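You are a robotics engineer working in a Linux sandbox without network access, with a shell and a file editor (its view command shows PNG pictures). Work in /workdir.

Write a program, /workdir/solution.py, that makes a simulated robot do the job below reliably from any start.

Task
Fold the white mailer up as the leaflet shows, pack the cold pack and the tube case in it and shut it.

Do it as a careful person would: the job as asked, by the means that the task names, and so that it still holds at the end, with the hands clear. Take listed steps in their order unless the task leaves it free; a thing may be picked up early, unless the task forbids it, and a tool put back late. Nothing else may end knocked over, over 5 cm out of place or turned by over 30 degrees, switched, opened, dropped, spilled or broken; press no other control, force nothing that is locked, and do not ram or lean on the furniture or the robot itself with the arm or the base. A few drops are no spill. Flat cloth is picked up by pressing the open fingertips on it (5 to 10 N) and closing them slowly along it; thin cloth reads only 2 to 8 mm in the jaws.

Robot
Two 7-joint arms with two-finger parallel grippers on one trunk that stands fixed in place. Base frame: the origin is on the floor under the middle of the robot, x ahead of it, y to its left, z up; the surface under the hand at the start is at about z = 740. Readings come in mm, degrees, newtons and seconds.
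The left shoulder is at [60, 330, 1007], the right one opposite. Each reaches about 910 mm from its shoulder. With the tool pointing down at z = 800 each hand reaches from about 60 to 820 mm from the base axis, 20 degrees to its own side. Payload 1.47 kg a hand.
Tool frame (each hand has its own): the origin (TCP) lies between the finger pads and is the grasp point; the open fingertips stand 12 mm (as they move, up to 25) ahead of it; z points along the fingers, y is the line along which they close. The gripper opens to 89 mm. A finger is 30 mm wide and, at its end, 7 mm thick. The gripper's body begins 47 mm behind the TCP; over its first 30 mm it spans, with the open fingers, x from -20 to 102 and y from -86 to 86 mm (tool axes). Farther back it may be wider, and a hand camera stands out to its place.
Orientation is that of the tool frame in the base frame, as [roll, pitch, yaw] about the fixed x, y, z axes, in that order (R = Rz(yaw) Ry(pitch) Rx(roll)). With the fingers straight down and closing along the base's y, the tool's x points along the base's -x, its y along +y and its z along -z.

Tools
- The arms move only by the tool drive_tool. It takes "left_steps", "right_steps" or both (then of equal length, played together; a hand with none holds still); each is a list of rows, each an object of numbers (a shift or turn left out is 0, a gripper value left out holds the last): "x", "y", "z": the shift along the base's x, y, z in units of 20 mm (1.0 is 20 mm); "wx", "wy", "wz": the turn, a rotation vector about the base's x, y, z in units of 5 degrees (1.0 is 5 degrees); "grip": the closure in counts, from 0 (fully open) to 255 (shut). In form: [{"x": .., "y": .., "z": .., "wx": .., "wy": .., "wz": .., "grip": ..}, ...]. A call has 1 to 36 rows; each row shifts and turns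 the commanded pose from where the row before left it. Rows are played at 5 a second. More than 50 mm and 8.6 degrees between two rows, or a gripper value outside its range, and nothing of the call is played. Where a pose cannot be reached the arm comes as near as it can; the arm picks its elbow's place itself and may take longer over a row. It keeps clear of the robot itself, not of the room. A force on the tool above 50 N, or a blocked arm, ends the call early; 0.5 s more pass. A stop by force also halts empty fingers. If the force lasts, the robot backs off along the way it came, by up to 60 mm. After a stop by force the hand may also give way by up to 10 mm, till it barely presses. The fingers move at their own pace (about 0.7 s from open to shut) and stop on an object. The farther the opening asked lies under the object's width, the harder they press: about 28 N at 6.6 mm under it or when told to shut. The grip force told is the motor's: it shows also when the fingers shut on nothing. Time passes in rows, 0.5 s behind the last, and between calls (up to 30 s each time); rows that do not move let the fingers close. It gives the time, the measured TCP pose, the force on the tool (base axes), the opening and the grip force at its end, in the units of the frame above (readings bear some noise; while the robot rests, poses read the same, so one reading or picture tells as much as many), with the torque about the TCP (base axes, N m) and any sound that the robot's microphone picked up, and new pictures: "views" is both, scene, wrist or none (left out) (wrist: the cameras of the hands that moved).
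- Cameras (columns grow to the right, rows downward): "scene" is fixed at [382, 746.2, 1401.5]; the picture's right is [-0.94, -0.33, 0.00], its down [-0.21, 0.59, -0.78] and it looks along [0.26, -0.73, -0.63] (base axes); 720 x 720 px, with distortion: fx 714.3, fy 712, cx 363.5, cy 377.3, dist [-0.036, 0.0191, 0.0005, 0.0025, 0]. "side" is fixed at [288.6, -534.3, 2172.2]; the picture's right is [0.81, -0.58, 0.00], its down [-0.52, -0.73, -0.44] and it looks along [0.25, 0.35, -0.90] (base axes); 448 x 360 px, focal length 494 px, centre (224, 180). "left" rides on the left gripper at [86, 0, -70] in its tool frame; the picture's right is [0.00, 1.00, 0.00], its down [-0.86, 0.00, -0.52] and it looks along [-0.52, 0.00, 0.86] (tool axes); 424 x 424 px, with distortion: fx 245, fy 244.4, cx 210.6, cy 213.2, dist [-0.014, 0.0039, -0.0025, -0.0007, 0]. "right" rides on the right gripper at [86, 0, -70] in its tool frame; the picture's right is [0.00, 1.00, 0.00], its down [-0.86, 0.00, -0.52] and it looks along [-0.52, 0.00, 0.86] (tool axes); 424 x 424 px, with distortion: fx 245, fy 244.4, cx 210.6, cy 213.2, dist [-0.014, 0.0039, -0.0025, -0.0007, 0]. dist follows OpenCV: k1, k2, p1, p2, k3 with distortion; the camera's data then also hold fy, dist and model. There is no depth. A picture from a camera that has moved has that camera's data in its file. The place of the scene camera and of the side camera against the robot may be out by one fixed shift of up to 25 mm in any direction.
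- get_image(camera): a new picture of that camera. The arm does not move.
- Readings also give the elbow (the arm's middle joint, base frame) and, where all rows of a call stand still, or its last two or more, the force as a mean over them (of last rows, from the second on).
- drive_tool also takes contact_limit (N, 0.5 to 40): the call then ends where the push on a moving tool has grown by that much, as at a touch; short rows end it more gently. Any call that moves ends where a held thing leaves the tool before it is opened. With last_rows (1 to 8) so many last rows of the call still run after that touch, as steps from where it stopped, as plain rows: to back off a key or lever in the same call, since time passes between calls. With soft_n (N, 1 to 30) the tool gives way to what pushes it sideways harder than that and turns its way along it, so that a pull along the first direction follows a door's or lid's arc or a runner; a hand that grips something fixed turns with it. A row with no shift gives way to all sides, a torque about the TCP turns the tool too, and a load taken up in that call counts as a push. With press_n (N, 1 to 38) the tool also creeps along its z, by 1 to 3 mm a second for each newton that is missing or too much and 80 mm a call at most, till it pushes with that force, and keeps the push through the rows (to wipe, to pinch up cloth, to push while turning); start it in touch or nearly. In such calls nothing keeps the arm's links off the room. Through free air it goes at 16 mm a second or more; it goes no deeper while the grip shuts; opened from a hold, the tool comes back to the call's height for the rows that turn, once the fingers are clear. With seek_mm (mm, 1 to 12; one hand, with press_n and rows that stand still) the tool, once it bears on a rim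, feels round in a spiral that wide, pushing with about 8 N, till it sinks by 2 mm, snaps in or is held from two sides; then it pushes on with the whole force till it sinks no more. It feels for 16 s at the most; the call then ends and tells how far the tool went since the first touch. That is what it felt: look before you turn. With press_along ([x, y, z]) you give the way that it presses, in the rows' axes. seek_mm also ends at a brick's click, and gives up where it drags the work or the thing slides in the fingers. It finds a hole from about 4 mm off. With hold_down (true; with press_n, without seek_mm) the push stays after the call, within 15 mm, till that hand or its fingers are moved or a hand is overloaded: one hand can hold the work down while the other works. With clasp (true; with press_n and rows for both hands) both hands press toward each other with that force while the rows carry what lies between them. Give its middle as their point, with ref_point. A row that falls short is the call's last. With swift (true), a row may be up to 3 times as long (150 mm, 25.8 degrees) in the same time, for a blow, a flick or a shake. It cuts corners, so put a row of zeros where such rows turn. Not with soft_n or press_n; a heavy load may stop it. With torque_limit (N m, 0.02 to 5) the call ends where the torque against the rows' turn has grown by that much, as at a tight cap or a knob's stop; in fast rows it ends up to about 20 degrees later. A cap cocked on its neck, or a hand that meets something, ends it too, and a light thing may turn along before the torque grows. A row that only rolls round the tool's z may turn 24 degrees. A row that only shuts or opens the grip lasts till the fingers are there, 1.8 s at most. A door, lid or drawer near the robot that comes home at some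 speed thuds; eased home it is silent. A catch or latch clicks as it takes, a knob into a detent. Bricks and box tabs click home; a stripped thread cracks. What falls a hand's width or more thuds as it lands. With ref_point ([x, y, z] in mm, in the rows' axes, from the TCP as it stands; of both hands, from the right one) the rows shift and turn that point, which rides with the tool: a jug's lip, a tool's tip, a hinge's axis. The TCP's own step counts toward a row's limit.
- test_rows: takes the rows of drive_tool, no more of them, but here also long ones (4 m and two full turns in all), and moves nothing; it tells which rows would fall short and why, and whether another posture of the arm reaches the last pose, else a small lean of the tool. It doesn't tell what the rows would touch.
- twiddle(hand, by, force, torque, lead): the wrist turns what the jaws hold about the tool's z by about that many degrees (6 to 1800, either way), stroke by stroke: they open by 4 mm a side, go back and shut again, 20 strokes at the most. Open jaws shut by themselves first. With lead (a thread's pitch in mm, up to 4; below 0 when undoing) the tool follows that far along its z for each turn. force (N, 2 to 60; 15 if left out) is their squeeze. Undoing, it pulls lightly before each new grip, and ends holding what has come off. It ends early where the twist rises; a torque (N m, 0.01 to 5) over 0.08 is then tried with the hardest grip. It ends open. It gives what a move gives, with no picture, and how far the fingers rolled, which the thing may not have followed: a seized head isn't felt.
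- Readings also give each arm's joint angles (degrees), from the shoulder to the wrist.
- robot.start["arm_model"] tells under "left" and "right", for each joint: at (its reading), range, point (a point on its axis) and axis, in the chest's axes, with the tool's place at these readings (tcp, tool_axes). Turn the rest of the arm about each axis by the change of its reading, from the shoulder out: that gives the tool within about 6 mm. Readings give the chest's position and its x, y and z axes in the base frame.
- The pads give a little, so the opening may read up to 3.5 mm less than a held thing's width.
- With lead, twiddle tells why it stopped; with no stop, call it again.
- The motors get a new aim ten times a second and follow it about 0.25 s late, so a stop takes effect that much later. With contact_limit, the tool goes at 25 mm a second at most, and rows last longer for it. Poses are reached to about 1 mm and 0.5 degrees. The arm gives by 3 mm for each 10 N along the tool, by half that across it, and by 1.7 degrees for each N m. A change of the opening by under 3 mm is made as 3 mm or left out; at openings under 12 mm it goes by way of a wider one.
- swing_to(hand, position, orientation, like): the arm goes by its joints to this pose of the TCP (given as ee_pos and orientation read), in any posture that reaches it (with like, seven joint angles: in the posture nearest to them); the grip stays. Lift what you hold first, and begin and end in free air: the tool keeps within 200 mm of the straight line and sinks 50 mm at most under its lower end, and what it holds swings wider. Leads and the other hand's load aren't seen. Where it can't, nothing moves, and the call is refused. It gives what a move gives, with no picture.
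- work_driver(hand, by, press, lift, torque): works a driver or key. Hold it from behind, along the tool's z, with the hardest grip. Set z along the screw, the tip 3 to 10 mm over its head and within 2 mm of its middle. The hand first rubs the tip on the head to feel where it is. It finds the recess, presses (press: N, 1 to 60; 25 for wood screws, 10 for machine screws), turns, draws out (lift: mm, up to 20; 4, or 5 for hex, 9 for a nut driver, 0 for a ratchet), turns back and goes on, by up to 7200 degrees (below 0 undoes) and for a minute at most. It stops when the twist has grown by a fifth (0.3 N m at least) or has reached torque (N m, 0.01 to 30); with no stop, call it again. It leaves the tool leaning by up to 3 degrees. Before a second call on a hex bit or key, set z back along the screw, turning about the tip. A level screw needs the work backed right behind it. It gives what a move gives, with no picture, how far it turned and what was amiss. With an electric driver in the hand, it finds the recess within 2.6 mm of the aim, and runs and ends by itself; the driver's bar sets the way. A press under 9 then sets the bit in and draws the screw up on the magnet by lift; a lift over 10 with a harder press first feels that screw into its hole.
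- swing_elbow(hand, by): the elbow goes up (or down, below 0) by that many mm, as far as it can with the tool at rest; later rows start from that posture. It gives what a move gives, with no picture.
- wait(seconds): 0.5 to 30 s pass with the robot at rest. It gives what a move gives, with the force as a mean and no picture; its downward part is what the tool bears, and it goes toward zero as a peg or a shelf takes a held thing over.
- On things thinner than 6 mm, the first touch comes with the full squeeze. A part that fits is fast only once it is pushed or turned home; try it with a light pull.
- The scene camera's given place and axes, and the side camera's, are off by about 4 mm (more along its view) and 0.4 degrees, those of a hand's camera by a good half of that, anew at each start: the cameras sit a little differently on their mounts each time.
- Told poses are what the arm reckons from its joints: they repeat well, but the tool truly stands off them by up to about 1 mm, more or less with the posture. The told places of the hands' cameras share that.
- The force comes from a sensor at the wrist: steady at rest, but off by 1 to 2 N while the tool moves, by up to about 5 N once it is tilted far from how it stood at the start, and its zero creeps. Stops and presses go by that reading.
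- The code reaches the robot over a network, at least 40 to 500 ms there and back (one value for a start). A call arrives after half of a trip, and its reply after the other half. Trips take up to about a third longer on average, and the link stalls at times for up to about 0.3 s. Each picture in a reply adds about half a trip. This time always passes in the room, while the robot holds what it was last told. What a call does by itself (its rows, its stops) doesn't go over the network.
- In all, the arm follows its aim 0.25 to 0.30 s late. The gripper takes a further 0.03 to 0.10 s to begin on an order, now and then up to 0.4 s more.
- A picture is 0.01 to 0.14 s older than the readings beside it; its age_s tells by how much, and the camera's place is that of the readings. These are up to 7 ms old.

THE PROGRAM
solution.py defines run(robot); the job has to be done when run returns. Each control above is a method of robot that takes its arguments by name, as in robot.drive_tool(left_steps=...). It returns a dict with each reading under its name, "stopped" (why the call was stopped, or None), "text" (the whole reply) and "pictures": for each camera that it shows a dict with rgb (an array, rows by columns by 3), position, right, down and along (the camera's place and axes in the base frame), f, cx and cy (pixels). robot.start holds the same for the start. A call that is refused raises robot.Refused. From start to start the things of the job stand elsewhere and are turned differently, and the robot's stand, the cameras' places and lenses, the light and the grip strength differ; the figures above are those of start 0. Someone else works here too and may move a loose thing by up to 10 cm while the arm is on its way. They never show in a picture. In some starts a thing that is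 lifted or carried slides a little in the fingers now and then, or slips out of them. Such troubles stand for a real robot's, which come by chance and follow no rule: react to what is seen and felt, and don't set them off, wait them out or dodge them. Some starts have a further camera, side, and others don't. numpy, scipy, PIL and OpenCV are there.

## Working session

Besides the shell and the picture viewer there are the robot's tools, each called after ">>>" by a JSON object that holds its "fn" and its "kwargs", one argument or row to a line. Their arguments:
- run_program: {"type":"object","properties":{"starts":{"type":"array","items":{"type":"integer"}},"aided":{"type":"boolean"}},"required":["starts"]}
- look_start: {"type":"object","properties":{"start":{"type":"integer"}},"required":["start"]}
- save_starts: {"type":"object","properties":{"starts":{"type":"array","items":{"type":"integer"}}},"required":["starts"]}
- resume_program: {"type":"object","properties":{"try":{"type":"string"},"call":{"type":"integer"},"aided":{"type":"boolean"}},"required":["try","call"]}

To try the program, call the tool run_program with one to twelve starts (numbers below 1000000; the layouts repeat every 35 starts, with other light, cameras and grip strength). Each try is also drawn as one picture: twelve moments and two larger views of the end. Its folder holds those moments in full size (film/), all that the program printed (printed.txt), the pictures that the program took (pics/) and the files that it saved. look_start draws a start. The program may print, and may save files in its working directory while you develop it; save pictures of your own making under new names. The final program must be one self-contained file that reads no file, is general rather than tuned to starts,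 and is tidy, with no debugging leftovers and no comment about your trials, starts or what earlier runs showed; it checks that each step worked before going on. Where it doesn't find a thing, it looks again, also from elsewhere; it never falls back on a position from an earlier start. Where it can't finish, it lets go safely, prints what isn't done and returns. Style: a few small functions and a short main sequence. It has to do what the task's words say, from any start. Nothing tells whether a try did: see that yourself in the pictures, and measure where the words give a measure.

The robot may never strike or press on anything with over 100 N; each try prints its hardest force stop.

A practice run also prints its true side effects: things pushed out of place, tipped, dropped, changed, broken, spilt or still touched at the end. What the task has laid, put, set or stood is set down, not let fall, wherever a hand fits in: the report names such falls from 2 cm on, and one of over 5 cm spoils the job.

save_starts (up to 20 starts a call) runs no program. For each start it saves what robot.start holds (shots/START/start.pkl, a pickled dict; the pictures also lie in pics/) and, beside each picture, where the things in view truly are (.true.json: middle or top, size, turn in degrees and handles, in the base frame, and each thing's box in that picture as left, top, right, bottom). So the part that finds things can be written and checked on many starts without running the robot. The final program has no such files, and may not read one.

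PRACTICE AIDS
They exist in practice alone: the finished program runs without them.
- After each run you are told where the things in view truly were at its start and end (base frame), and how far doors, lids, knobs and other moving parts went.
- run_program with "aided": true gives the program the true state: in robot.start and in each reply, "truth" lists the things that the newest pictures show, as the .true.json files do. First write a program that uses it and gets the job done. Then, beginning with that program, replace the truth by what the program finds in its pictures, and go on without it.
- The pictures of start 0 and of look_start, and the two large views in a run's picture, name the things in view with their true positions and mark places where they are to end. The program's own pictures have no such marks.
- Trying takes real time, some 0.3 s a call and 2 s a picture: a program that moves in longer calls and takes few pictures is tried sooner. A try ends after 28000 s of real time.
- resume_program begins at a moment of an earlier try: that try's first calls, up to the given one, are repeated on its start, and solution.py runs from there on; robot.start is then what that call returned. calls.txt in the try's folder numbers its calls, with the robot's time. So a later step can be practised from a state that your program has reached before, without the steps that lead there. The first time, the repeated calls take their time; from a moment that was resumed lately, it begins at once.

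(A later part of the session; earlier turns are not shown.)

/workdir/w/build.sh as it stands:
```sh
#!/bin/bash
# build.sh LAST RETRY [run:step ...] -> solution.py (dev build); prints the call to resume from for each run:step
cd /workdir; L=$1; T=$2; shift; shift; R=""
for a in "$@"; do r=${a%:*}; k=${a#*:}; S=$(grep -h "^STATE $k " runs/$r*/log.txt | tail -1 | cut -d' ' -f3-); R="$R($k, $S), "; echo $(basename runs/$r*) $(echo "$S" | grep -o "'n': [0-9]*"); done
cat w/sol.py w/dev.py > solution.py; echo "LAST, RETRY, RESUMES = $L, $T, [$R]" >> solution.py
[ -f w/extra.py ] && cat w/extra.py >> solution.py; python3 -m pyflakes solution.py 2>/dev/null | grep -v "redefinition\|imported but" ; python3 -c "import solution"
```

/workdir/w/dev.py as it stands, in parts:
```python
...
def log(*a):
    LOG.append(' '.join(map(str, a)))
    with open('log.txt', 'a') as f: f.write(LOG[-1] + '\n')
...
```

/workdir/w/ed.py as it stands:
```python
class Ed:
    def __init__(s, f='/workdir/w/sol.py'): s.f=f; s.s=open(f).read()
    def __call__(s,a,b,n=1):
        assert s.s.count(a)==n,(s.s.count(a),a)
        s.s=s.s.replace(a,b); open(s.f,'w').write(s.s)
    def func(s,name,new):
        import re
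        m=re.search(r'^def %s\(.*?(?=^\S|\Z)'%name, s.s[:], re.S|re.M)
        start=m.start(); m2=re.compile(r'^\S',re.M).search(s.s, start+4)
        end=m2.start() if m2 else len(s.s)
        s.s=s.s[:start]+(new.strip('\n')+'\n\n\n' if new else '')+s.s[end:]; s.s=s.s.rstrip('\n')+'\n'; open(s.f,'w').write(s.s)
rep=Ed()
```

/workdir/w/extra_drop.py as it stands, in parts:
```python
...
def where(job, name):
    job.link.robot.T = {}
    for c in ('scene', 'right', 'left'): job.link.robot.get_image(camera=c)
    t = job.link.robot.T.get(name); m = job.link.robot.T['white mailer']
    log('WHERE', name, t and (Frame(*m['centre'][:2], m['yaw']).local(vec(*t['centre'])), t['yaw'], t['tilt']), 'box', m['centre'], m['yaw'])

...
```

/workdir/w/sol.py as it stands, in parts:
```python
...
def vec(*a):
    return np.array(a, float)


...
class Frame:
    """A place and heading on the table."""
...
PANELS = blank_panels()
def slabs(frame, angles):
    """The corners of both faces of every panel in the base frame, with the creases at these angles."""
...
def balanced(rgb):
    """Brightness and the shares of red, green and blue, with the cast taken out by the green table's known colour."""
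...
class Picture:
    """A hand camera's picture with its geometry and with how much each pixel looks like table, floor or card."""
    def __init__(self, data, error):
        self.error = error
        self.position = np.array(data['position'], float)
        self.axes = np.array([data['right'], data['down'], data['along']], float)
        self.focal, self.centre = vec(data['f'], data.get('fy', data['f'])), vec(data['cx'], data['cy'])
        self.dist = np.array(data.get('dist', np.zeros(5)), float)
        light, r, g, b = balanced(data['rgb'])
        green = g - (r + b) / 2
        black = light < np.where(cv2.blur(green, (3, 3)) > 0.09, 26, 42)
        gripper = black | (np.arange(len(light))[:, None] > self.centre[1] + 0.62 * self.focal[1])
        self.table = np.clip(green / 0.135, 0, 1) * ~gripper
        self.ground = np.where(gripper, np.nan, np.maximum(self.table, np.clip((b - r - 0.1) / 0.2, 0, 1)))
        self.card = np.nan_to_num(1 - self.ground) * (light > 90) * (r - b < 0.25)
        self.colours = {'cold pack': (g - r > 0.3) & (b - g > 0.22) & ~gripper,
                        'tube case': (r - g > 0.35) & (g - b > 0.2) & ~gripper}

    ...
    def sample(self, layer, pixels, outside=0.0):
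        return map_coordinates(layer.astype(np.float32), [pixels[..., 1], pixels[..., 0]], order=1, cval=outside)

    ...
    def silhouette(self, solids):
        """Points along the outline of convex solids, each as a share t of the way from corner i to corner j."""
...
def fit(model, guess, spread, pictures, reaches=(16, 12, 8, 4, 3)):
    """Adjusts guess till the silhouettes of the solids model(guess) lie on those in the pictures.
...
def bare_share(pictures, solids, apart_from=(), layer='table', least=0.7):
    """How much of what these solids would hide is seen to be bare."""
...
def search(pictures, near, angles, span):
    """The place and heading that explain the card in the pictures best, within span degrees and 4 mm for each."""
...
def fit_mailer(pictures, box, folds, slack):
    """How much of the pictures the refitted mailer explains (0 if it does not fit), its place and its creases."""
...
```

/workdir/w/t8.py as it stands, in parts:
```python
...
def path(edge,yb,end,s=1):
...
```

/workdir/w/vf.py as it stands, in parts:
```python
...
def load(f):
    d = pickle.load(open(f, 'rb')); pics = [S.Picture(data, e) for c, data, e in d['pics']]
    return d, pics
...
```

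```bash
cd /workdir; ls runs/090_start130 runs/090_start130/pics | head -120 | tr '\n' ' '; echo; sed -n '100,200p' runs/090_start130/calls.txt | cut -c1-60 | paste - - - - 
```

```text
runs/090_start130: calls.txt film film.png pics printed.txt solution.py  runs/090_start130/pics: 000_left.json 000_left.png 000_right.json 000_right.png 000_scene.json 000_scene.png 000_side.json 000_side.png 005_left.json 005_left.png 006_right.json 006_right.png 009_left.json 009_left.png 010_right.json 010_right.png 014_right.json 014_right.png 016_right.json 016_right.png 024_right.json 024_right.png 029_right.json 029_right.png 035_left.json 035_left.png 036_right.json 036_right.png 045_left.json 045_left.png 046_right.json 046_right.png 055_left.json 055_left.png 056_right.json 056_right.png 064_left.json 064_left.png 066_right.json 066_right.png 074_left.json 074_left.png 075_right.json 075_right.png 081_left.json 081_left.png 095_left.json 095_left.png 096_right.json 096_right.png 103_right.json 103_right.png 114_left.json 114_left.png 118_left.json 118_left.png 119_right.json 119_right.png 130_right.json 130_right.png 143_right.json 143_right.png 149_left.json 149_left.png 150_right.json 150_right.png 158_left.json 158_left.png 171_left.json 171_left.png 180_left.json 180_left.png 187_left.json 187_left.png 199_left.json 199_left.png 211_left.json 211_left.png 212_right.json 212_right.png 214_left.json 214_left.png 215_right.json 215_right.png 217_left.json 217_left.png 218_right.json 218_right.png 226_left.json 226_left.png 238_left.json 238_left.png 239_right.json 239_right.png 241_left.json 241_left.png 242_right.json 242_right.png 244_left.json 244_left.png 245_right.json 245_right.png 252_left.json 252_left.png 264_left.json 264_left.png 265_right.json 265_right.png 267_left.json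 267_left.png 268_right.json 
100 310.9 s drive_tool	101 311.3 s get_image	102 315.1 s drive_tool	103 317.3 s drive_tool
104 322.0 s drive_tool	105 323.9 s wait	106 327.0 s drive_tool	107 329.0 s drive_tool
108 333.4 s drive_tool	109 335.4 s wait	110 338.5 s drive_tool	111 340.1 s drive_tool
112 343.5 s drive_tool	113 343.9 s get_image	114 346.4 s drive_tool	115 347.9 s drive_tool
116 349.6 s drive_tool	117 351.6 s drive_tool	118 352.0 s get_image	119 352.7 s get_image
120 354.8 s drive_tool	121 356.9 s drive_tool	122 360.0 s drive_tool	123 362.5 s drive_tool
124 364.4 s drive_tool	125 365.6 s drive_tool	126 366.0 s get_image	127 369.7 s drive_tool
128 371.8 s drive_tool	129 375.8 s drive_tool	130 377.8 s wait	131 381.0 s drive_tool
132 383.0 s drive_tool	133 387.5 s drive_tool	134 389.5 s wait	135 392.7 s drive_tool
136 394.3 s drive_tool	137 397.6 s drive_tool	138 398.1 s get_image	139 402.4 s drive_tool
140 404.2 s drive_tool	141 405.8 s drive_tool	142 407.7 s drive_tool	143 409.7 s drive_tool
144 415.9 s drive_tool	145 419.3 s drive_tool	146 419.8 s get_image	147 425.3 s drive_tool
148 427.6 s drive_tool	149 438.5 s wait	150 442.7 s drive_tool	151 446.3 s drive_tool
152 446.7 s get_image	153 451.2 s drive_tool	154 455.8 s drive_tool	155 460.1 s drive_tool
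156 463.4 s drive_tool	157 465.6 s drive_tool	158 466.8 s drive_tool	159 469.2 s drive_tool
160 470.8 s drive_tool	161 472.9 s drive_tool	162 476.2 s drive_tool	163 476.6 s get_image
164 478.5 s wait	165 480.7 s drive_tool	166 482.6 s drive_tool	167 483.7 s drive_tool
168 486.0 s drive_tool	169 487.9 s drive_tool	170 490.0 s drive_tool	171 493.8 s swing_to
172 496.6 s swing_to	173 498.5 s drive_tool	174 498.9 s get_image	175 499.8 s get_image
176 503.7 s drive_tool	177 504.1 s get_image	178 504.8 s get_image	179 506.2 s drive_tool
180 506.6 s get_image	181 507.2 s get_image	182 509.4 s drive_tool	183 511.5 s drive_tool
184 514.5 s drive_tool	185 517.5 s drive_tool	186 519.5 s drive_tool	187 520.6 s drive_tool
188 521.2 s get_image	189 523.1 s wait	190 525.3 s drive_tool	191 527.4 s drive_tool
192 528.6 s drive_tool	193 530.8 s drive_tool	194 532.7 s drive_tool	195 534.6 s drive_tool
196 538.1 s swing_to	197 541.1 s swing_to	198 543.0 s drive_tool	199 543.5 s get_image
200 544.4 s get_image			
```

View /workdir/runs/090_start130/film.png

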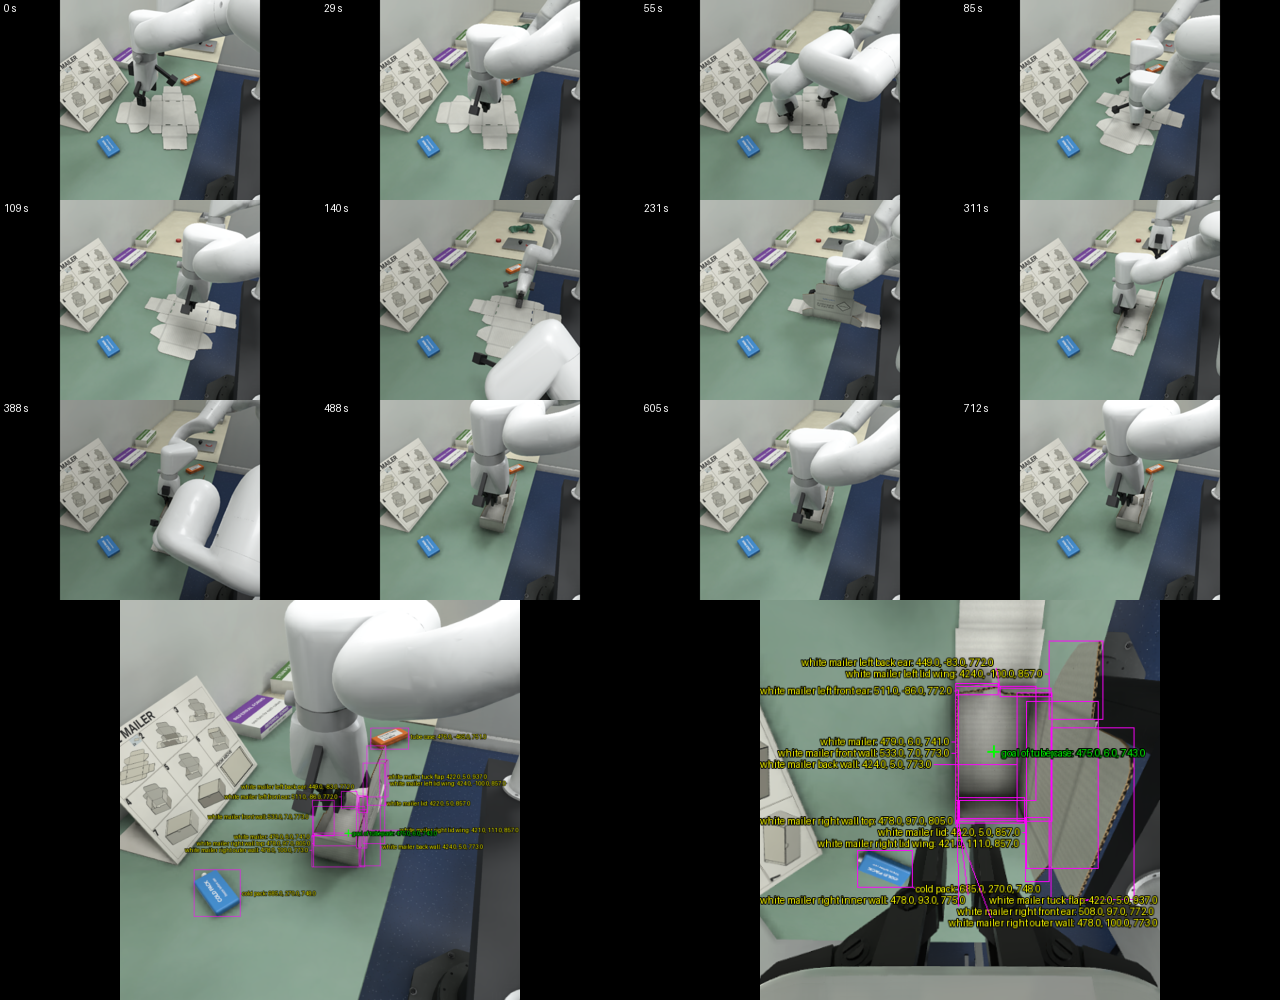

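```bash
cd /workdir; cat runs/090_start130/pics/199_left.json | head -c 900; echo; cat w/mont.py | head -20; python3 - <<'E'
from PIL import Image
P='/workdir/runs/090_start130/pics/'
fs=['171_left','180_left','187_left','199_left','217_left','226_left']
im=Image.new('RGB',(424*3,424*2))
for i,f in enumerate(fs): im.paste(Image.open(P+f+'.png'),(424*(i%3),424*(i//3)))
im.save('/workdir/w/m.png')
E
```

```text
{"position": [433.8, 302.2, 1017.8], "right": [1.0, 0.0037, 0.0024], "down": [0.0013, -0.7556, 0.655], "along": [0.0042, -0.655, -0.7556], "f": 245.0, "cx": 210.6, "cy": 213.2, "fy": 244.4, "dist": [-0.014, 0.0039, -0.0025, -0.0007, 0], "model": "radial", "age_s": 0.035}
import sys
from PIL import Image, ImageDraw
def mont(files,out='/workdir/w/m.png',size=None,cols=4):
    ims=[Image.open(f).convert('RGB') for f in files]
    if size: ims=[i.resize((size,int(size*i.height/i.width)),Image.LANCZOS) for i in ims]
    w=max(i.width for i in ims); h=max(i.height for i in ims); cols=min(cols,len(ims))
    W=Image.new('RGB',(w*cols,h*((len(ims)+cols-1)//cols)))
    for k,i in enumerate(ims):
        ImageDraw.Draw(i).text((3,3),files[k].split('/')[-1],fill=(255,255,0)); W.paste(i,(w*(k%cols),h*(k//cols)))
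    W.save(out)
if __name__=='__main__':
    mont(sys.argv[3:],size=int(sys.argv[1]),cols=int(sys.argv[2]))
```

View /workdir/w/m.png

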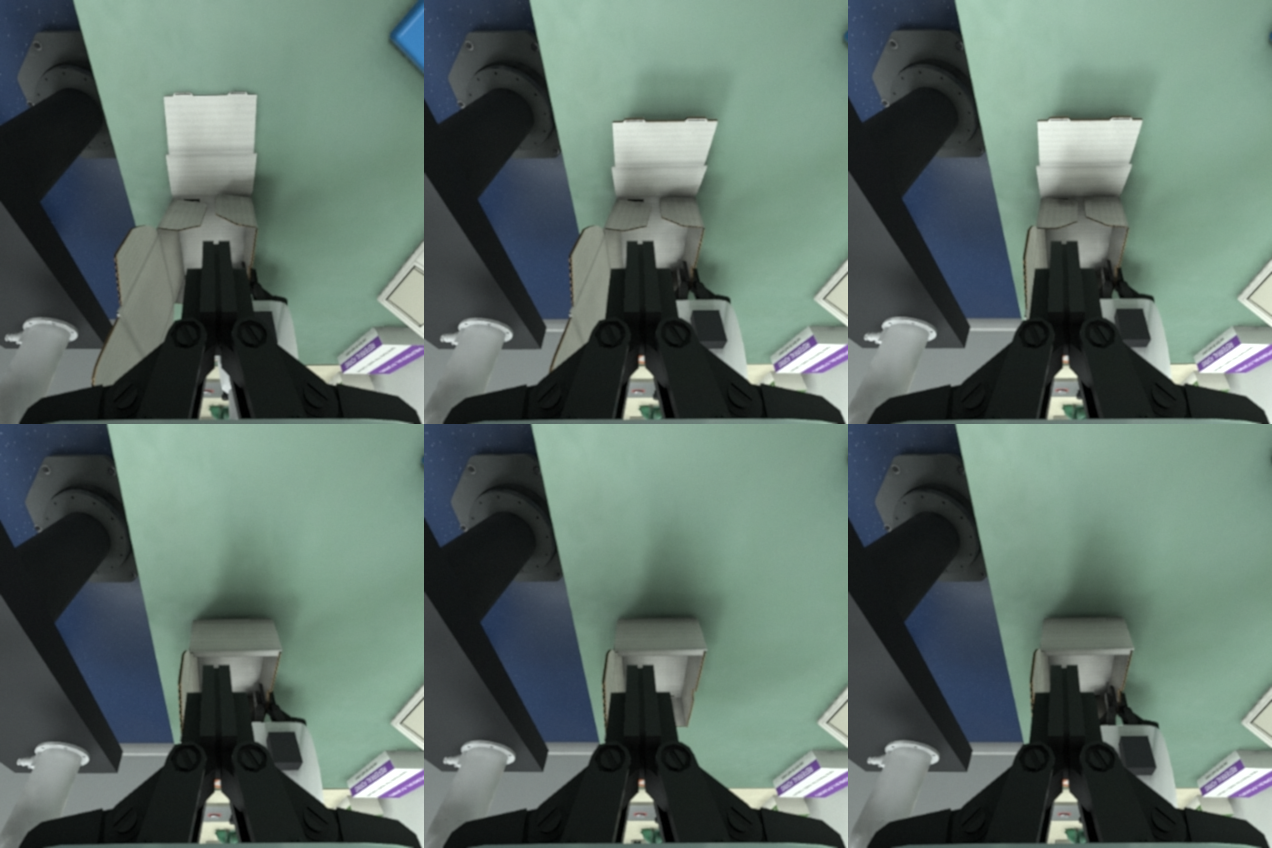

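```bash
cd /workdir; cat > w/rp.py <<'E'
import sys,json,numpy as np
sys.path.insert(0,'/workdir/w'); import sol
from sol import *
from PIL import Image
def pic(run,name,err):
    d=json.load(open(f'/workdir/runs/{run}/pics/{name}.json')); d['rgb']=np.array(Image.open(f'/workdir/runs/{run}/pics/{name}.png').convert('RGB'))
    return Picture(d,err)
def calib(run):
    E={'left':np.zeros(6),'right':np.zeros(6)}
    P=[pic(run,n,E[n[4:]]) for n in ('005_left','006_right','009_left','010_right')]
    folds={n:(0,1) for n in PANELS if n!='floor'}
    b=search(P[:2],Frame(560,0,0),{},180); _,b,_=fit_mailer(P[:2],b,folds,15)
    def model(v):
        E['left'][:]=v[3:9]; E['right'][:]=v[9:]; return slabs(Frame(*v[:3]),{})
    v,_,_=fit(model,[b.x,b.y,b.yaw]+[0]*12,[10,10,5]+2*[2,2,3.5,.3,.3,.3],P,(8,4,3,3))
    return E,v[:3]
def diag(P,box,folds,slack):
    def model(values): return slabs(Frame(*values[:3]), dict(zip(folds, values[3:])))
    a,s=zip(*folds.values())
    v,d,n=fit(model,(box.x,box.y,box.yaw,*a),(slack,slack,slack/2,*s),P)
    S=model(v); iv=sum(np.isfinite(p.sample(p.ground,p.silhouette(S)[3],np.nan)).sum() for p in P)
    return v[:3].round(1),d[:3].round(2),n,int(iv),round(float(bare_share(P,S)),3),S
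E
python3 - <<'E'
import sys; sys.path.insert(0,'/workdir/w')
from rp import *
run='090_start130'; E,v=calib(run); print(v,E)
folds={n:(0,1) for n in PANELS if n!='floor'}
folds.update({'back wall':(89,1),'lid':(0,1.5),'front wall':(90,1),'right front ear':(83,5),'right back ear':(93,5)})
for part, angle in (('outer wall', 90), ('wall top', 80), ('inner wall', 99), ('front ear', 90), ('back ear', 90)): folds['left '+part]=(angle,.5)
ims=[]
for n in ('199_left','226_left','252_left','217_left'):
    p=pic(run,n,E['left']); r=diag([p],Frame(479,6,91),folds,4); print(n,r[:5])
    im=np.array(Image.open(f'/workdir/runs/{run}/pics/{n}.png').convert('RGB')); at=p.silhouette(r[5])[3]
    g=np.nan_to_num(p.ground,nan=.5); im2=np.dstack([g*255]*3).astype(np.uint8)
    for q in at.round().astype(int):
        if 0<=q[0]<424 and 0<=q[1]<424: im[q[1],q[0]]=im2[q[1],q[0]]=(255,0,0)
    ims.append(np.hstack([im[170:340,150:320],im2[170:340,150:320]]))
Image.fromarray(np.vstack(ims[:2])).resize((1020,1020),0).save('/workdir/w/m.png')
E
grep -h "fit #" runs/08[4-9]*/log.txt runs/076*/log.txt | python3 -c "
import sys,re,numpy as np
L=[l for l in sys.stdin]
v=[(int(m.group(1)),int(m.group(2)),l) for l in L for m in [re.search(r' n (\d+)/(\d+)',l)] if m and ' ok ' in l]
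print(len(v)); v.sort()
for x in v[:12]: print(x[2][:170].rstrip())"
```

```text
[488.91217451 -22.58002273 -70.72994523] {'left': array([-1.33851252,  1.72001891,  5.4526651 ,  0.0371063 ,  0.05915247,
        0.04495114]), 'right': array([ 0.21450615,  2.3350843 , -0.34139156, -0.03652807, -0.10487865,
       -0.0803633 ])}
199_left (array([466.5,   1. ,  91.9]), array([1.25, 0.6 , 0.86]), 85, 100, 0.075)
226_left (array([468.5,   1.3,  91.5]), array([1.21, 0.58, 0.83]), 87, 96, 0.067)
252_left (array([471.7,   2.6,  91.4]), array([1.23, 0.59, 0.84]), 84, 94, 0.071)
217_left (array([465. ,   0.5,  91. ]), array([0.84, 0.58, 0.54]), 99, 109, 0.053)
1456
  fit #177 ok [462.6  -2.8  90.3] moved [ 0.1 -0.6  0.2] err [-0.4  0.2  0.3] sd [1.4 0.6 0.9] n 68/92  sh 0.005 FW=90/90 BW=89/88
  fit #168 ok [521.4   0.3  89.4] moved [ 1.   0.  -0.1] err [-0.6  0.3  0.4] sd [1.4 0.6 0.9] n 70/97  sh 0.000 FW=90/91 BW=89/88
  fit #196 ok [467.3  -0.4  90.9] moved [0.4 0.3 0.1] err [ 0.3  0.6 -0.1] sd [1.1 1.7 0.4] n 71/111  sh 0.001 FW=90/90 BW=89/88 ROW=20
  fit #177 ok [463.9  -2.4  90.1] moved [ 0.4 -0.8  0.2] err [-0.1 -0.4  0.1] sd [1.4 0.6 0.9] n 72/94  sh 0.001 FW=90/90 BW=89/88
  fit #161 ok [462.6  -2.2  90.1] moved [1.1 0.1 0.2] err [-0.4  0.8  0.1] sd [1.2 1.7 0.4] n 72/113  sh 0.001 FW=90/90 BW=90/88 ROW=20/20
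  fit #153 ok [520.8   1.7  89.8] moved [ 0.4  1.2 -0. ] err [-0.2  0.7 -0.2] sd [1.3 0.6 0.9] n 73/100  sh 0.002 FW=90/90 BW=89/88
  fit #161 ok [463.5  -1.6  89.9] moved [ 0.8 -0.5  0.4] err [-0.5  0.4 -0.1] sd [1.1 1.7 0.4] n 73/108  sh 0.001 FW=90/90 BW=90/88 ROW=19/19
  fit #203 ok [468.2  -2.6  90.6] moved [ 0.8 -0.2 -0. ] err [ 1.2 -0.6 -0.4] sd [1.1 1.6 0.4] n 74/112  sh 0.006 FW=90/90 BW=89/88 ROW=20
  fit #148 ok [523.1   0.8  89.6] moved [ 0.9 -0.  -0.3] err [ 1.1  0.8 -0.4] sd [1.3 0.6 0.9] n 75/99  sh 0.002 FW=90/90 BW=89/88
  fit #168 ok [519.6  -0.1  89.3] moved [-0.1  0.5 -0.2] err [-0.4 -0.1  0.3] sd [1.3 0.6 0.8] n 76/98  sh 0.000 FW=90/90 BW=89/88
  fit #149 ok [521.7   1.6  89.6] moved [ 0.4 -0.2 -0.3] err [ 0.7  0.6 -0.4] sd [1.3 0.6 0.9] n 76/99  sh 0.001 FW=90/90 BW=89/88
  fit #145 ok [520.   -3.2  90. ] moved [ 0.1 -0.6  0.2] err [-0.  -1.2  0. ] sd [1.3 0.6 0.8] n 79/96  sh 0.001 FW=90/90 BW=89/88
```

View /workdir/w/m.png

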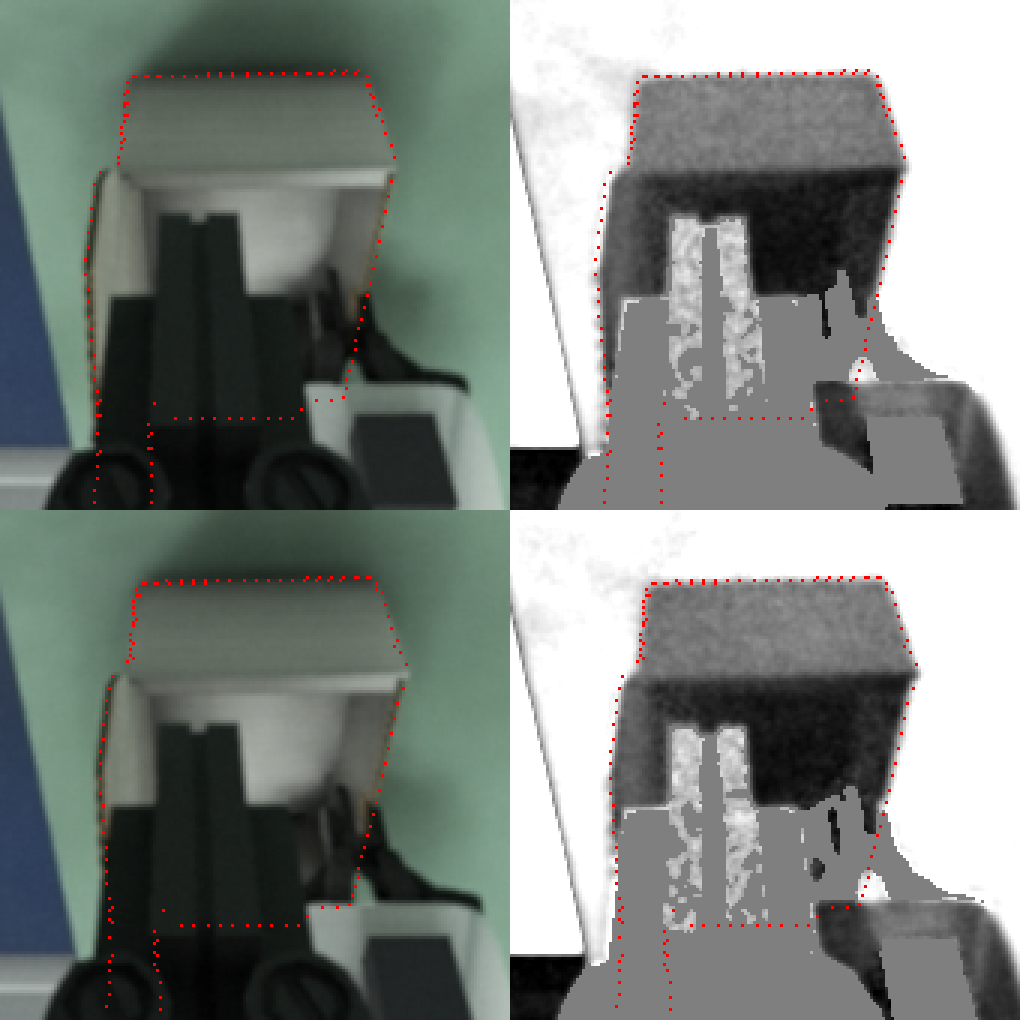

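```bash
cd /workdir; cat > w/fing.py <<'E'
import sys,glob,json,numpy as np,cv2
sys.path.insert(0,'/workdir/w'); import sol
from PIL import Image
from multiprocessing import Pool
def one(run):
    out=[]
    for f in sorted(glob.glob(run+'/pics/*_left.png')+glob.glob(run+'/pics/*_right.png'))[2::2]:
        d=json.load(open(f[:-3]+'json')); rgb=np.array(Image.open(f).convert('RGB'))
        light,r,g,b=sol.balanced(rgb); green=g-(r+b)/2
        cx,cy,F=d['cx'],d['cy'],d['f']
        L=light[int(cy+.3*F):int(cy+.4*F),int(cx-8):int(cx+18)]
        if np.percentile(L,90)>60: continue
        # locate the fingertips: dark run around the centre
        sl=np.s_[int(cy+.15*F):int(cy+.22*F),int(cx-.02*F):int(cx+.035*F)]
        p=sol.Picture({**d,'rgb':rgb},np.zeros(6))
        if np.median(light[sl])<60: out.append((np.percentile(light[sl],75),np.median(green[sl]),(p.table[sl]>.7).mean()))
    o=np.array(out); return run[-12:],len(o),o.max(0).round(2),np.median(o,0).round(2)
if __name__=='__main__':
    R=Pool(4).map(one,sorted(glob.glob('/workdir/runs/090*')+glob.glob('/workdir/runs/080*')+glob.glob('/workdir/runs/077*')))
    for r in R: print(*r)
E
time python3 w/fing.py
```

```text
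077_start105 35 [39.85  0.07  0.05] [28.9   0.05  0.  ]
077_start106 29 [3.964e+01 7.000e-02 3.000e-02] [31.86  0.05  0.  ]
077_start107 31 [37.72  0.09  0.11] [26.19  0.07  0.  ]
077_start108 30 [4.009e+01 8.000e-02 3.000e-02] [29.91  0.06  0.  ]
077_start109 31 [44.98  0.09  0.11] [28.98  0.06  0.  ]
077_start110 31 [45.53  0.08  0.06] [31.13  0.07  0.  ]
077_start111 29 [45.31  0.08  0.15] [26.58  0.06  0.  ]
077_start112 32 [47.41  0.07  0.05] [31.59  0.05  0.  ]
077_start113 30 [47.11  0.08  0.18] [3.147e+01 6.000e-02 3.000e-02]
077_start114 31 [39.27  0.09  0.24] [32.44  0.07  0.  ]
077_start115 28 [4.907e+01 6.000e-02 3.000e-02] [32.25  0.05  0.  ]
077_start116 27 [42.91  0.08  0.18] [29.14  0.06  0.  ]
080_start117 30 [44.92  0.06  0.  ] [31.31  0.05  0.  ]
080_start118 29 [47.75  0.06  0.  ] [30.23  0.04  0.  ]
080_start119 31 [47.72  0.07  0.07] [34.2   0.05  0.  ]
080_start120 30 [4.744e+01 8.000e-02 1.000e-02] [27.31  0.06  0.  ]
080_start121 30 [4.64e+01 7.00e-02 1.00e-02] [29.43  0.05  0.  ]
080_start122 28 [38.13  0.08  0.1 ] [31.28  0.05  0.  ]
080_start123 29 [49.46  0.08  0.21] [35.36  0.05  0.  ]
080_start124 32 [45.69  0.09  0.23] [3.216e+01 6.000e-02 2.000e-02]
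080_start125 29 [46.14  0.08  0.07] [31.65  0.05  0.  ]
080_start126 40 [44.84  0.06  0.  ] [30.44  0.05  0.  ]
080_start127 34 [39.89  0.09  0.22] [34.01  0.05  0.  ]
080_start128 32 [4.2e+01 7.0e-02 2.0e-02] [32.01  0.06  0.  ]
090_start129 33 [5.241e+01 8.000e-02 2.000e-02] [30.05  0.04  0.  ]
090_start130 33 [51.97  0.11  0.6 ] [29.64  0.06  0.  ]
090_start131 36 [39.37  0.08  0.12] [3.109e+01 6.000e-02 3.000e-02]
090_start132 36 [39.36  0.09  0.15] [35.21  0.06  0.  ]
090_start133 33 [45.1   0.09  0.35] [34.12  0.05  0.  ]
090_start134 30 [4.451e+01 6.000e-02 3.000e-02] [32.67  0.05  0.  ]
090_start135 28 [3.891e+01 8.000e-02 1.000e-02] [30.09  0.06  0.  ]
090_start136 33 [5.049e+01 7.000e-02 1.000e-02] [32.12  0.05  0.  ]
090_start137 28 [43.01  0.07  0.05] [28.59  0.05  0.  ]
090_start138 29 [47.29  0.08  0.21] [34.03  0.06  0.  ]
090_start139 31 [42.61  0.09  0.12] [3.278e+01 6.000e-02 1.000e-02]
090_start140 27 [38.95  0.08  0.04] [31.43  0.06  0.  ]
real	0m27.038s
user	0m51.488s
sys	0m1.390s
```

```bash
cd /workdir; grep -l "force on the tool passed" runs/07[0-9]*/printed.txt runs/08*/printed.txt runs/090*/printed.txt; grep -h "force on the tool passed" runs/077*/printed.txt | cut -c1-100; for s in 131 136; do ls runs/090_start$s/pics/*.png | sed 's/.*\///; s/.png//' | head -60 | tr '\n' ' '; echo; sed -n '30,125p' runs/090_start$s/calls.txt | awk '{printf "%s:%s:%s ", $1,$2,substr($4,1,2)}'; echo; done
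```

```text
runs/077_start109/printed.txt
runs/077_start112/printed.txt
runs/078_start112/printed.txt
runs/090_start131/printed.txt
runs/090_start136/printed.txt
raise_back_wall: stopped in row 17 (right hand): the force on the tool passed its limit at 50 N (the
roll_side_wall: stopped in row 1 (left hand): the force on the tool passed its limit at 50 N (the re
000_left 000_right 000_scene 000_side 005_left 006_right 009_left 010_right 013_right 016_right 030_left 031_right 033_left 034_right 038_right 040_right 042_right 050_right 054_right 060_left 061_right 079_left 080_right 083_left 084_right 088_left 089_right 107_left 108_right 111_left 112_right 116_left 117_right 125_left 126_right 134_left 135_right 142_left 143_right 149_right 162_left 163_right 169_left 180_right 184_left 185_right 195_left 208_left 214_left 215_right 222_right 235_right 244_right 251_right 267_right 272_left 273_right 281_left 289_left 305_left 
30:44.3:dr 31:44.4:ge 32:45.9:dr 33:46.0:ge 34:47.1:dr 35:47.1:ge 36:48.4:dr 37:50.3:dr 38:52.3:dr 39:53.3:dr 40:55.3:dr 41:55.4:ge 42:56.9:dr 43:58.7:dr 44:60.1:dr 45:60.2:ge 46:61.5:dr 47:62.4:sw 48:64.7:sw 49:66.0:dr 50:66.0:ge 51:66.2:ge 52:70.9:dr 53:72.3:dr 54:74.6:dr 55:75.7:wa 56:77.5:dr 57:79.2:dr 58:80.8:dr 59:82.6:dr 60:84.2:dr 61:86.7:dr 62:88.1:sw 63:89.7:sw 64:92.2:dr 65:92.2:ge 66:92.3:ge 67:95.8:dr 68:95.8:ge 69:96.0:ge 70:97.1:sw 71:98.3:sw 72:99.2:dr 73:99.2:ge 74:99.4:ge 75:104.1:dr 76:105.5:dr 77:109.7:dr 78:110.7:wa 79:112.5:dr 80:114.2:dr 81:115.8:dr 82:117.6:dr 83:120.0:dr 84:122.5:dr 85:124.6:sw 86:125.7:sw 87:128.2:dr 88:128.2:ge 89:128.4:ge 90:131.8:dr 91:131.8:ge 92:131.9:ge 93:133.1:sw 94:134.3:sw 95:135.1:dr 96:135.2:ge 97:135.3:ge 98:140.1:dr 99:141.5:dr 100:146.9:dr 101:148.0:dr 102:151.4:dr 103:151.5:ge 104:151.6:ge 105:155.8:dr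 106:157.2:dr 107:163.7:dr 108:165.5:dr 109:169.8:dr 110:169.8:ge 111:170.0:ge 112:173.8:dr 113:175.2:dr 114:177.7:dr 115:179.6:dr 116:182.7:dr 117:182.8:ge 118:182.9:ge 119:187.1:dr 120:188.2:dr 121:189.9:dr 122:190.7:dr 123:190.8:ge 124:194.8:sw 125:196.8:dr 
000_left 000_right 000_scene 000_side 005_left 006_right 009_left 010_right 014_left 016_left 024_left 029_left 034_right 036_right 043_right 049_right 055_left 056_right 075_left 076_right 078_left 079_right 084_left 085_right 103_left 104_right 107_left 108_right 112_left 113_right 121_left 122_right 130_left 131_right 138_left 139_right 144_left 158_left 159_right 165_right 176_left 180_left 181_right 191_right 204_right 210_left 211_right 218_left 231_left 240_left 247_left 262_left 267_left 268_right 276_right 284_right 299_right 308_right 315_right 317_right 
30:46.9:dr 31:48.9:dr 32:51.1:dr 33:52.3:dr 34:53.9:dr 35:54.2:ge 36:56.0:dr 37:58.2:dr 38:59.8:dr 39:60.0:ge 40:61.6:dr 41:64.4:sw 42:65.9:sw 43:67.5:dr 44:67.8:ge 45:68.1:ge 46:73.2:dr 47:74.8:dr 48:77.4:dr 49:78.7:wa 50:80.7:dr 51:82.5:dr 52:84.2:dr 53:86.4:dr 54:88.2:dr 55:90.0:dr 56:91.8:sw 57:94.2:sw 58:96.8:dr 59:97.0:ge 60:97.4:ge 61:101.2:dr 62:101.5:ge 63:101.9:ge 64:103.3:sw 65:104.5:sw 66:105.5:dr 67:105.8:ge 68:106.2:ge 69:111.2:dr 70:112.8:dr 71:117.3:dr 72:118.6:wa 73:120.7:dr 74:122.4:dr 75:124.2:dr 76:126.2:dr 77:128.0:dr 78:129.8:dr 79:132.2:sw 80:133.6:sw 81:136.2:dr 82:136.4:ge 83:136.9:ge 84:140.6:dr 85:140.9:ge 86:141.3:ge 87:142.8:sw 88:144.0:sw 89:145.1:dr 90:145.3:ge 91:145.7:ge 92:150.6:dr 93:152.1:dr 94:157.9:dr 95:159.2:dr 96:163.2:dr 97:163.5:ge 98:163.8:ge 99:167.8:dr 100:169.5:dr 101:174.7:dr 102:176.0:dr 103:179.2:dr 104:179.5:ge 105:179.9:ge 106:184.0:dr 107:185.6:dr 108:187.2:dr 109:188.6:dr 110:191.8:dr 111:192.2:ge 112:192.5:ge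 113:196.7:dr 114:197.9:dr 115:200.0:dr 116:201.0:dr 117:201.2:ge 118:205.5:sw 119:207.7:dr 120:215.8:dr 121:222.3:dr 122:253.0:wa 123:259.8:dr 124:262.2:dr 125:264.2:dr 
```

```bash
cd /workdir/w; python3 - <<'E'
from ed import rep
rep("""        black = light < np.where(cv2.blur(green, (3, 3)) > 0.09, 26, 42)
        gripper = black | (np.arange(len(light))[:, None] > self.centre[1] + 0.62 * self.focal[1])
""", """        right, down = (np.indices(light.shape)[::-1].T - self.centre).T / self.focal[:, None, None]
        at_fingers, greenish = down > np.maximum(0.09, 1.2 * np.abs(right)), cv2.blur(green, (3, 3)) > 0.09
        gripper = (light < np.select([at_fingers, greenish], [58, 26], 42)) | (down > 0.62)
""")
E
python3 lint.py sol.py; ls *.py | tr '\n' ' '; cp extra.py extra_drop.py; cat > extra.py <<'E'
_steps = steps
def steps(job):
    S = _steps(job); S[2] = (lay_blank,); return S
_let_go2 = let_go
def let_go(job):
    for c in ('scene', 'left', 'right'): job.link.robot.get_image(camera=c)
    _let_go2(job)
_stroke = stroke
def stroke(job, goal):
    log('STROKE', vec(job.box.x, job.box.y, job.box.yaw), vec(goal.x, goal.y, goal.yaw)); _stroke(job, goal)
E
cd ..; w/build.sh 2 True; python3 - <<'E'
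import sys; sys.path.insert(0,'/workdir/w')
from rp import *
run='090_start130'; E,v=calib(run)
folds={n:(0,1) for n in PANELS if n!='floor'}
folds.update({'back wall':(89,1),'lid':(0,1.5),'front wall':(90,1),'right front ear':(83,5),'right back ear':(93,5)})
for part, angle in (('outer wall', 90), ('wall top', 80), ('inner wall', 99), ('front ear', 90), ('back ear', 90)): folds['left '+part]=(angle,.5)
for n in ('199_left','226_left','252_left','217_left'):
    p=pic(run,n,E['left']); r=diag([p],Frame(469,2,91),folds,4); print(n,r[:5])
E
```

```text
unused run
dev.py ed.py ends.py ev.py evi.py extra.py extra_drop.py extra_pinch.py extra_resume.py extra_roll.py fing.py geo.py grip.py kin.py lib0.py lib1.py lint.py mont.py moved.py o2.py off.py ortho1.py pulls.py rp.py setup.py sol.py sol_v1.py sol_v10.py sol_v11.py sol_v2.py sol_v3.py sol_v4.py sol_v5.py sol_v6.py sol_v7.py sol_v8.py sol_v9.py summ.py t1.py t10.py t2.py t3.py t4.py t5.py t6.py t7.py t8.py t9.py trials.py vf.py vi.py vis.py vp.py 199_left (array([465.2,   0.9,  91. ]), array([1.21, 0.58, 0.82]), 89, 99, 0.002)
226_left (array([467.2,   1.2,  90.8]), array([1.19, 0.57, 0.8 ]), 85, 89, 0.001)
252_left (array([470.5,   2.5,  90.6]), array([1.21, 0.6 , 0.83]), 84, 92, 0.002)
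217_left (array([4.643e+02, 4.000e-01, 9.070e+01]), array([0.82, 0.58, 0.53]), 95, 101, 0.003)
```

>>> {"fn": "run_program", "kwargs": {
  "starts": [131,136],
  "aided": true
}}

```text
start 131: the program ran to its end; ended at 139 s after 78 calls; force stops 0; side effects: none; picture: runs/091_start131/film.png
truly, at the start (base frame, mm): white mailer middle [477.0, 81.0, 741.0], turned -105.0 degrees; cold pack middle [631.0, 398.0, 748.0], turned -144.0 degrees; white mailer inside top [481.0, 79.0, 743.0], turned -105.0 degrees; tube case middle [458.0, -292.0, 751.0], turned -69.0 degrees; white mailer right wall top middle [435.0, -74.0, 741.0], turned to 0.0 degrees (shut 90.0, open 0.0); white mailer right inner wall middle [426.0, -107.0, 741.0], turned to 0.0 degrees (shut 90.0, open 0.0); white mailer right outer wall middle [444.0, -40.0, 741.0], turned to -0.0 degrees (shut 90.0, open 0.0); white mailer right back ear middle [528.0, -51.0, 741.0], turned to 0.0 degrees (shut 90.0, open 0.0); white mailer right front ear middle [366.0, -7.0, 741.0], turned to -0.0 degrees (shut 90.0, open 0.0); white mailer right lid wing middle [613.0, -65.0, 741.0], turned to 0.0 degrees (shut 90.0, open 0.0); white mailer back wall middle [559.0, 58.0, 741.0], turned to -0.0 degrees (shut 90.0, open 0.0); white mailer front wall middle [394.0, 103.0, 741.0], turned to 0.0 degrees (shut 90.0, open 0.0); white mailer lid middle [640.0, 36.0, 741.0], turned to -0.0 degrees (shut 90.0, open 0.0); white mailer left front ear middle [425.0, 212.0, 741.0], turned to -0.0 degrees (shut 90.0, open 0.0); white mailer left outer wall middle [509.0, 201.0, 741.0], turned to -0.0 degrees (shut 90.0, open 0.0); white mailer left wall top middle [519.0, 235.0, 741.0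], turned to 0.0 degrees (shut 90.0, open 0.0)
truly, at the end (base frame, mm): white mailer middle [389.0, 53.0, 742.0], turned 177.0 degrees; cold pack middle [631.0, 398.0, 748.0], turned -144.0 degrees; white mailer inside top [389.0, 49.0, 743.0], turned 177.0 degrees; tube case middle [613.0, -324.0, 751.0], turned -70.0 degrees; white mailer lid middle [379.0, -116.0, 742.0], turned to 0.1 degrees (shut 90.0, open 0.0); white mailer tuck flap middle [375.0, -196.0, 742.0], turned to -0.0 degrees (shut 90.0, open 0.0); white mailer right lid wing middle [274.0, -110.0, 742.0], turned to 0.2 degrees (shut 90.0, open 0.0); white mailer back wall middle [384.0, -33.0, 742.0], turned to -0.1 degrees (shut 90.0, open 0.0); white mailer front wall middle [394.0, 138.0, 742.0], turned to 0.0 degrees (shut 90.0, open 0.0); white mailer left lid wing middle [484.0, -123.0, 742.0], turned to 0.2 degrees (shut 90.0, open 0.0); white mailer right front ear middle [280.0, 143.0, 742.0], turned to 0.1 degrees (shut 90.0, open 0.0); white mailer right back ear middle [271.0, -25.0, 742.0], turned to 0.3 degrees (shut 90.0, open 0.0); white mailer left back ear middle [498.0, -38.0, 742.0], turned to 0.2 degrees (shut 90.0, open 0.0); white mailer left front ear middle [507.0, 130.0, 742.0], turned to 0.1 degrees (shut 90.0, open 0.0); white mailer right outer wall middle [264.0, 60.0, 741.0], turned to -0.3 degrees (shut 90.0, open 0.0); white mailer right wall top middle [229.0, 62.0, 741.0], turned to -0.0 degrees (shut 90.0, open 0.0)
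truly, parts that move: white mailer right wall top turns from 90 (shut) to 0 (open) degrees: 0 at the start, 0 to 0 on the way, -0 at the end; white mailer right inner wall turns from 90 (shut) to 0 (open) degrees: 0 at the start, 0 to 0 on the way, 0 at the end; white mailer right outer wall turns from 90 (shut) to 0 (open) degrees: -0 at the start, -0.3 to -0 on the way, -0.3 at the end; white mailer right back ear turns from 90 (shut) to 0 (open) degrees: 0 at the start, 0 to 0.3 on the way, 0.3 at the end; white mailer right front ear turns from 90 (shut) to 0 (open) degrees: -0 at the start, -0 to 0.1 on the way, 0.1 at the end; white mailer right lid wing turns from 90 (shut) to 0 (open) degrees: 0 at the start, 0 to 0.2 on the way, 0.2 at the end; white mailer back wall turns from 90 (shut) to 0 (open) degrees: -0 at the start, -0.1 to -0 on the way, -0.1 at the end; white mailer front wall turns from 90 (shut) to 0 (open) degrees: 0 at the start, 0 to 0.1 on the way, 0 at the end
done; calls 78

start 136: the program ran to its end; ended at 134 s after 73 calls; force stops 0; side effects: none; picture: runs/091_start136/film.png
truly, at the start (base frame, mm): white mailer middle [491.0, -47.0, 741.0], turned -65.0 degrees; cold pack middle [507.0, 357.0, 748.0], turned 13.0 degrees; white mailer inside top [495.0, -45.0, 743.0], turned -65.0 degrees; tube case middle [513.0, -368.0, 751.0], turned -113.0 degrees; white mailer left inner wall middle [408.0, 128.0, 741.0], turned to 0.0 degrees (shut 90.0, open 0.0); white mailer left wall top middle [422.0, 97.0, 741.0], turned to 0.0 degrees (shut 90.0, open 0.0); white mailer left outer wall middle [437.0, 66.0, 741.0], turned to -0.0 degrees (shut 90.0, open 0.0); white mailer left back ear middle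 [518.0, 92.0, 741.0], turned to 0.0 degrees (shut 90.0, open 0.0); white mailer left front ear middle [366.0, 19.0, 741.0], turned to -0.0 degrees (shut 90.0, open 0.0); white mailer left lid wing middle [599.0, 121.0, 741.0], turned to 0.0 degrees (shut 90.0, open 0.0); white mailer right front ear middle [464.0, -186.0, 741.0], turned to -0.0 degrees (shut 90.0, open 0.0); white mailer back wall middle [568.0, -10.0, 741.0], turned to -0.0 degrees (shut 90.0, open 0.0); white mailer front wall middle [414.0, -84.0, 741.0], turned to 0.0 degrees (shut 90.0, open 0.0); white mailer right outer wall middle [545.0, -160.0, 741.0], turned to -0.0 degrees (shut 90.0, open 0.0); white mailer right wall top middle [560.0, -192.0, 741.0], turned to 0.0 degrees (shut 90.0, open 0.0); white mailer lid middle [644.0, 26.0, 741.0], turned to -0.0 degrees (shut 90.0, open 0.0)
truly, at the end (base frame, mm): white mailer middle [386.0, -54.0, 742.0], turned 3.0 degrees; cold pack middle [618.0, 353.0, 748.0], turned 14.0 degrees; white mailer inside top [386.0, -50.0, 743.0], turned 3.0 degrees; tube case middle [572.0, -445.0, 751.0], turned -113.0 degrees; white mailer lid middle [376.0, 115.0, 742.0], turned to 0.1 degrees (shut 90.0, open 0.0); white mailer tuck flap middle [371.0, 195.0, 742.0], turned to -0.0 degrees (shut 90.0, open 0.0); white mailer left lid wing middle [271.0, 109.0, 742.0], turned to 0.2 degrees (shut 90.0, open 0.0); white mailer back wall middle [381.0, 32.0, 742.0], turned to -0.1 degrees (shut 90.0, open 0.0); white mailer right lid wing middle [481.0, 122.0, 742.0], turned to 0.5 degrees (shut 90.0, open 0.0); white mailer front wall middle [391.0, -139.0, 742.0], turned to 0.0 degrees (shut 90.0, open 0.0); white mailer left front ear middle [277.0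, -145.0, 742.0], turned to 0.1 degrees (shut 90.0, open 0.0); white mailer left back ear middle [268.0, 23.0, 742.0], turned to 0.3 degrees (shut 90.0, open 0.0); white mailer right back ear middle [495.0, 37.0, 742.0], turned to 0.7 degrees (shut 90.0, open 0.0); white mailer right front ear middle [505.0, -131.0, 742.0], turned to 0.1 degrees (shut 90.0, open 0.0); white mailer left outer wall middle [261.0, -61.0, 742.0], turned to 0.0 degrees (shut 90.0, open 0.0); white mailer left wall top middle [226.0, -63.0, 742.0], turned to -0.0 degrees (shut 90.0, open 0.0)
truly, parts that move: white mailer left inner wall turns from 90 (shut) to 0 (open) degrees: 0 at the start, 0 to 0 on the way, 0 at the end; white mailer left wall top turns from 90 (shut) to 0 (open) degrees: 0 at the start, 0 to 0 on the way, -0 at the end; white mailer left outer wall turns from 90 (shut) to 0 (open) degrees: -0 at the start, -0.1 to -0 on the way, 0 at the end; white mailer left back ear turns from 90 (shut) to 0 (open) degrees: 0 at the start, 0 to 0.3 on the way, 0.3 at the end; white mailer left front ear turns from 90 (shut) to 0 (open) degrees: -0 at the start, -0 to 0.1 on the way, 0.1 at the end; white mailer left lid wing turns from 90 (shut) to 0 (open) degrees: 0 at the start, 0 to 0.2 on the way, 0.2 at the end; white mailer right front ear turns from 90 (shut) to 0 (open) degrees: -0 at the start, -0 to 0.1 on the way, 0.1 at the end; white mailer back wall turns from 90 (shut) to 0 (open) degrees: -0 at the start, -0.1 to -0 on the way, -0.1 at the end
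done; calls 73
```

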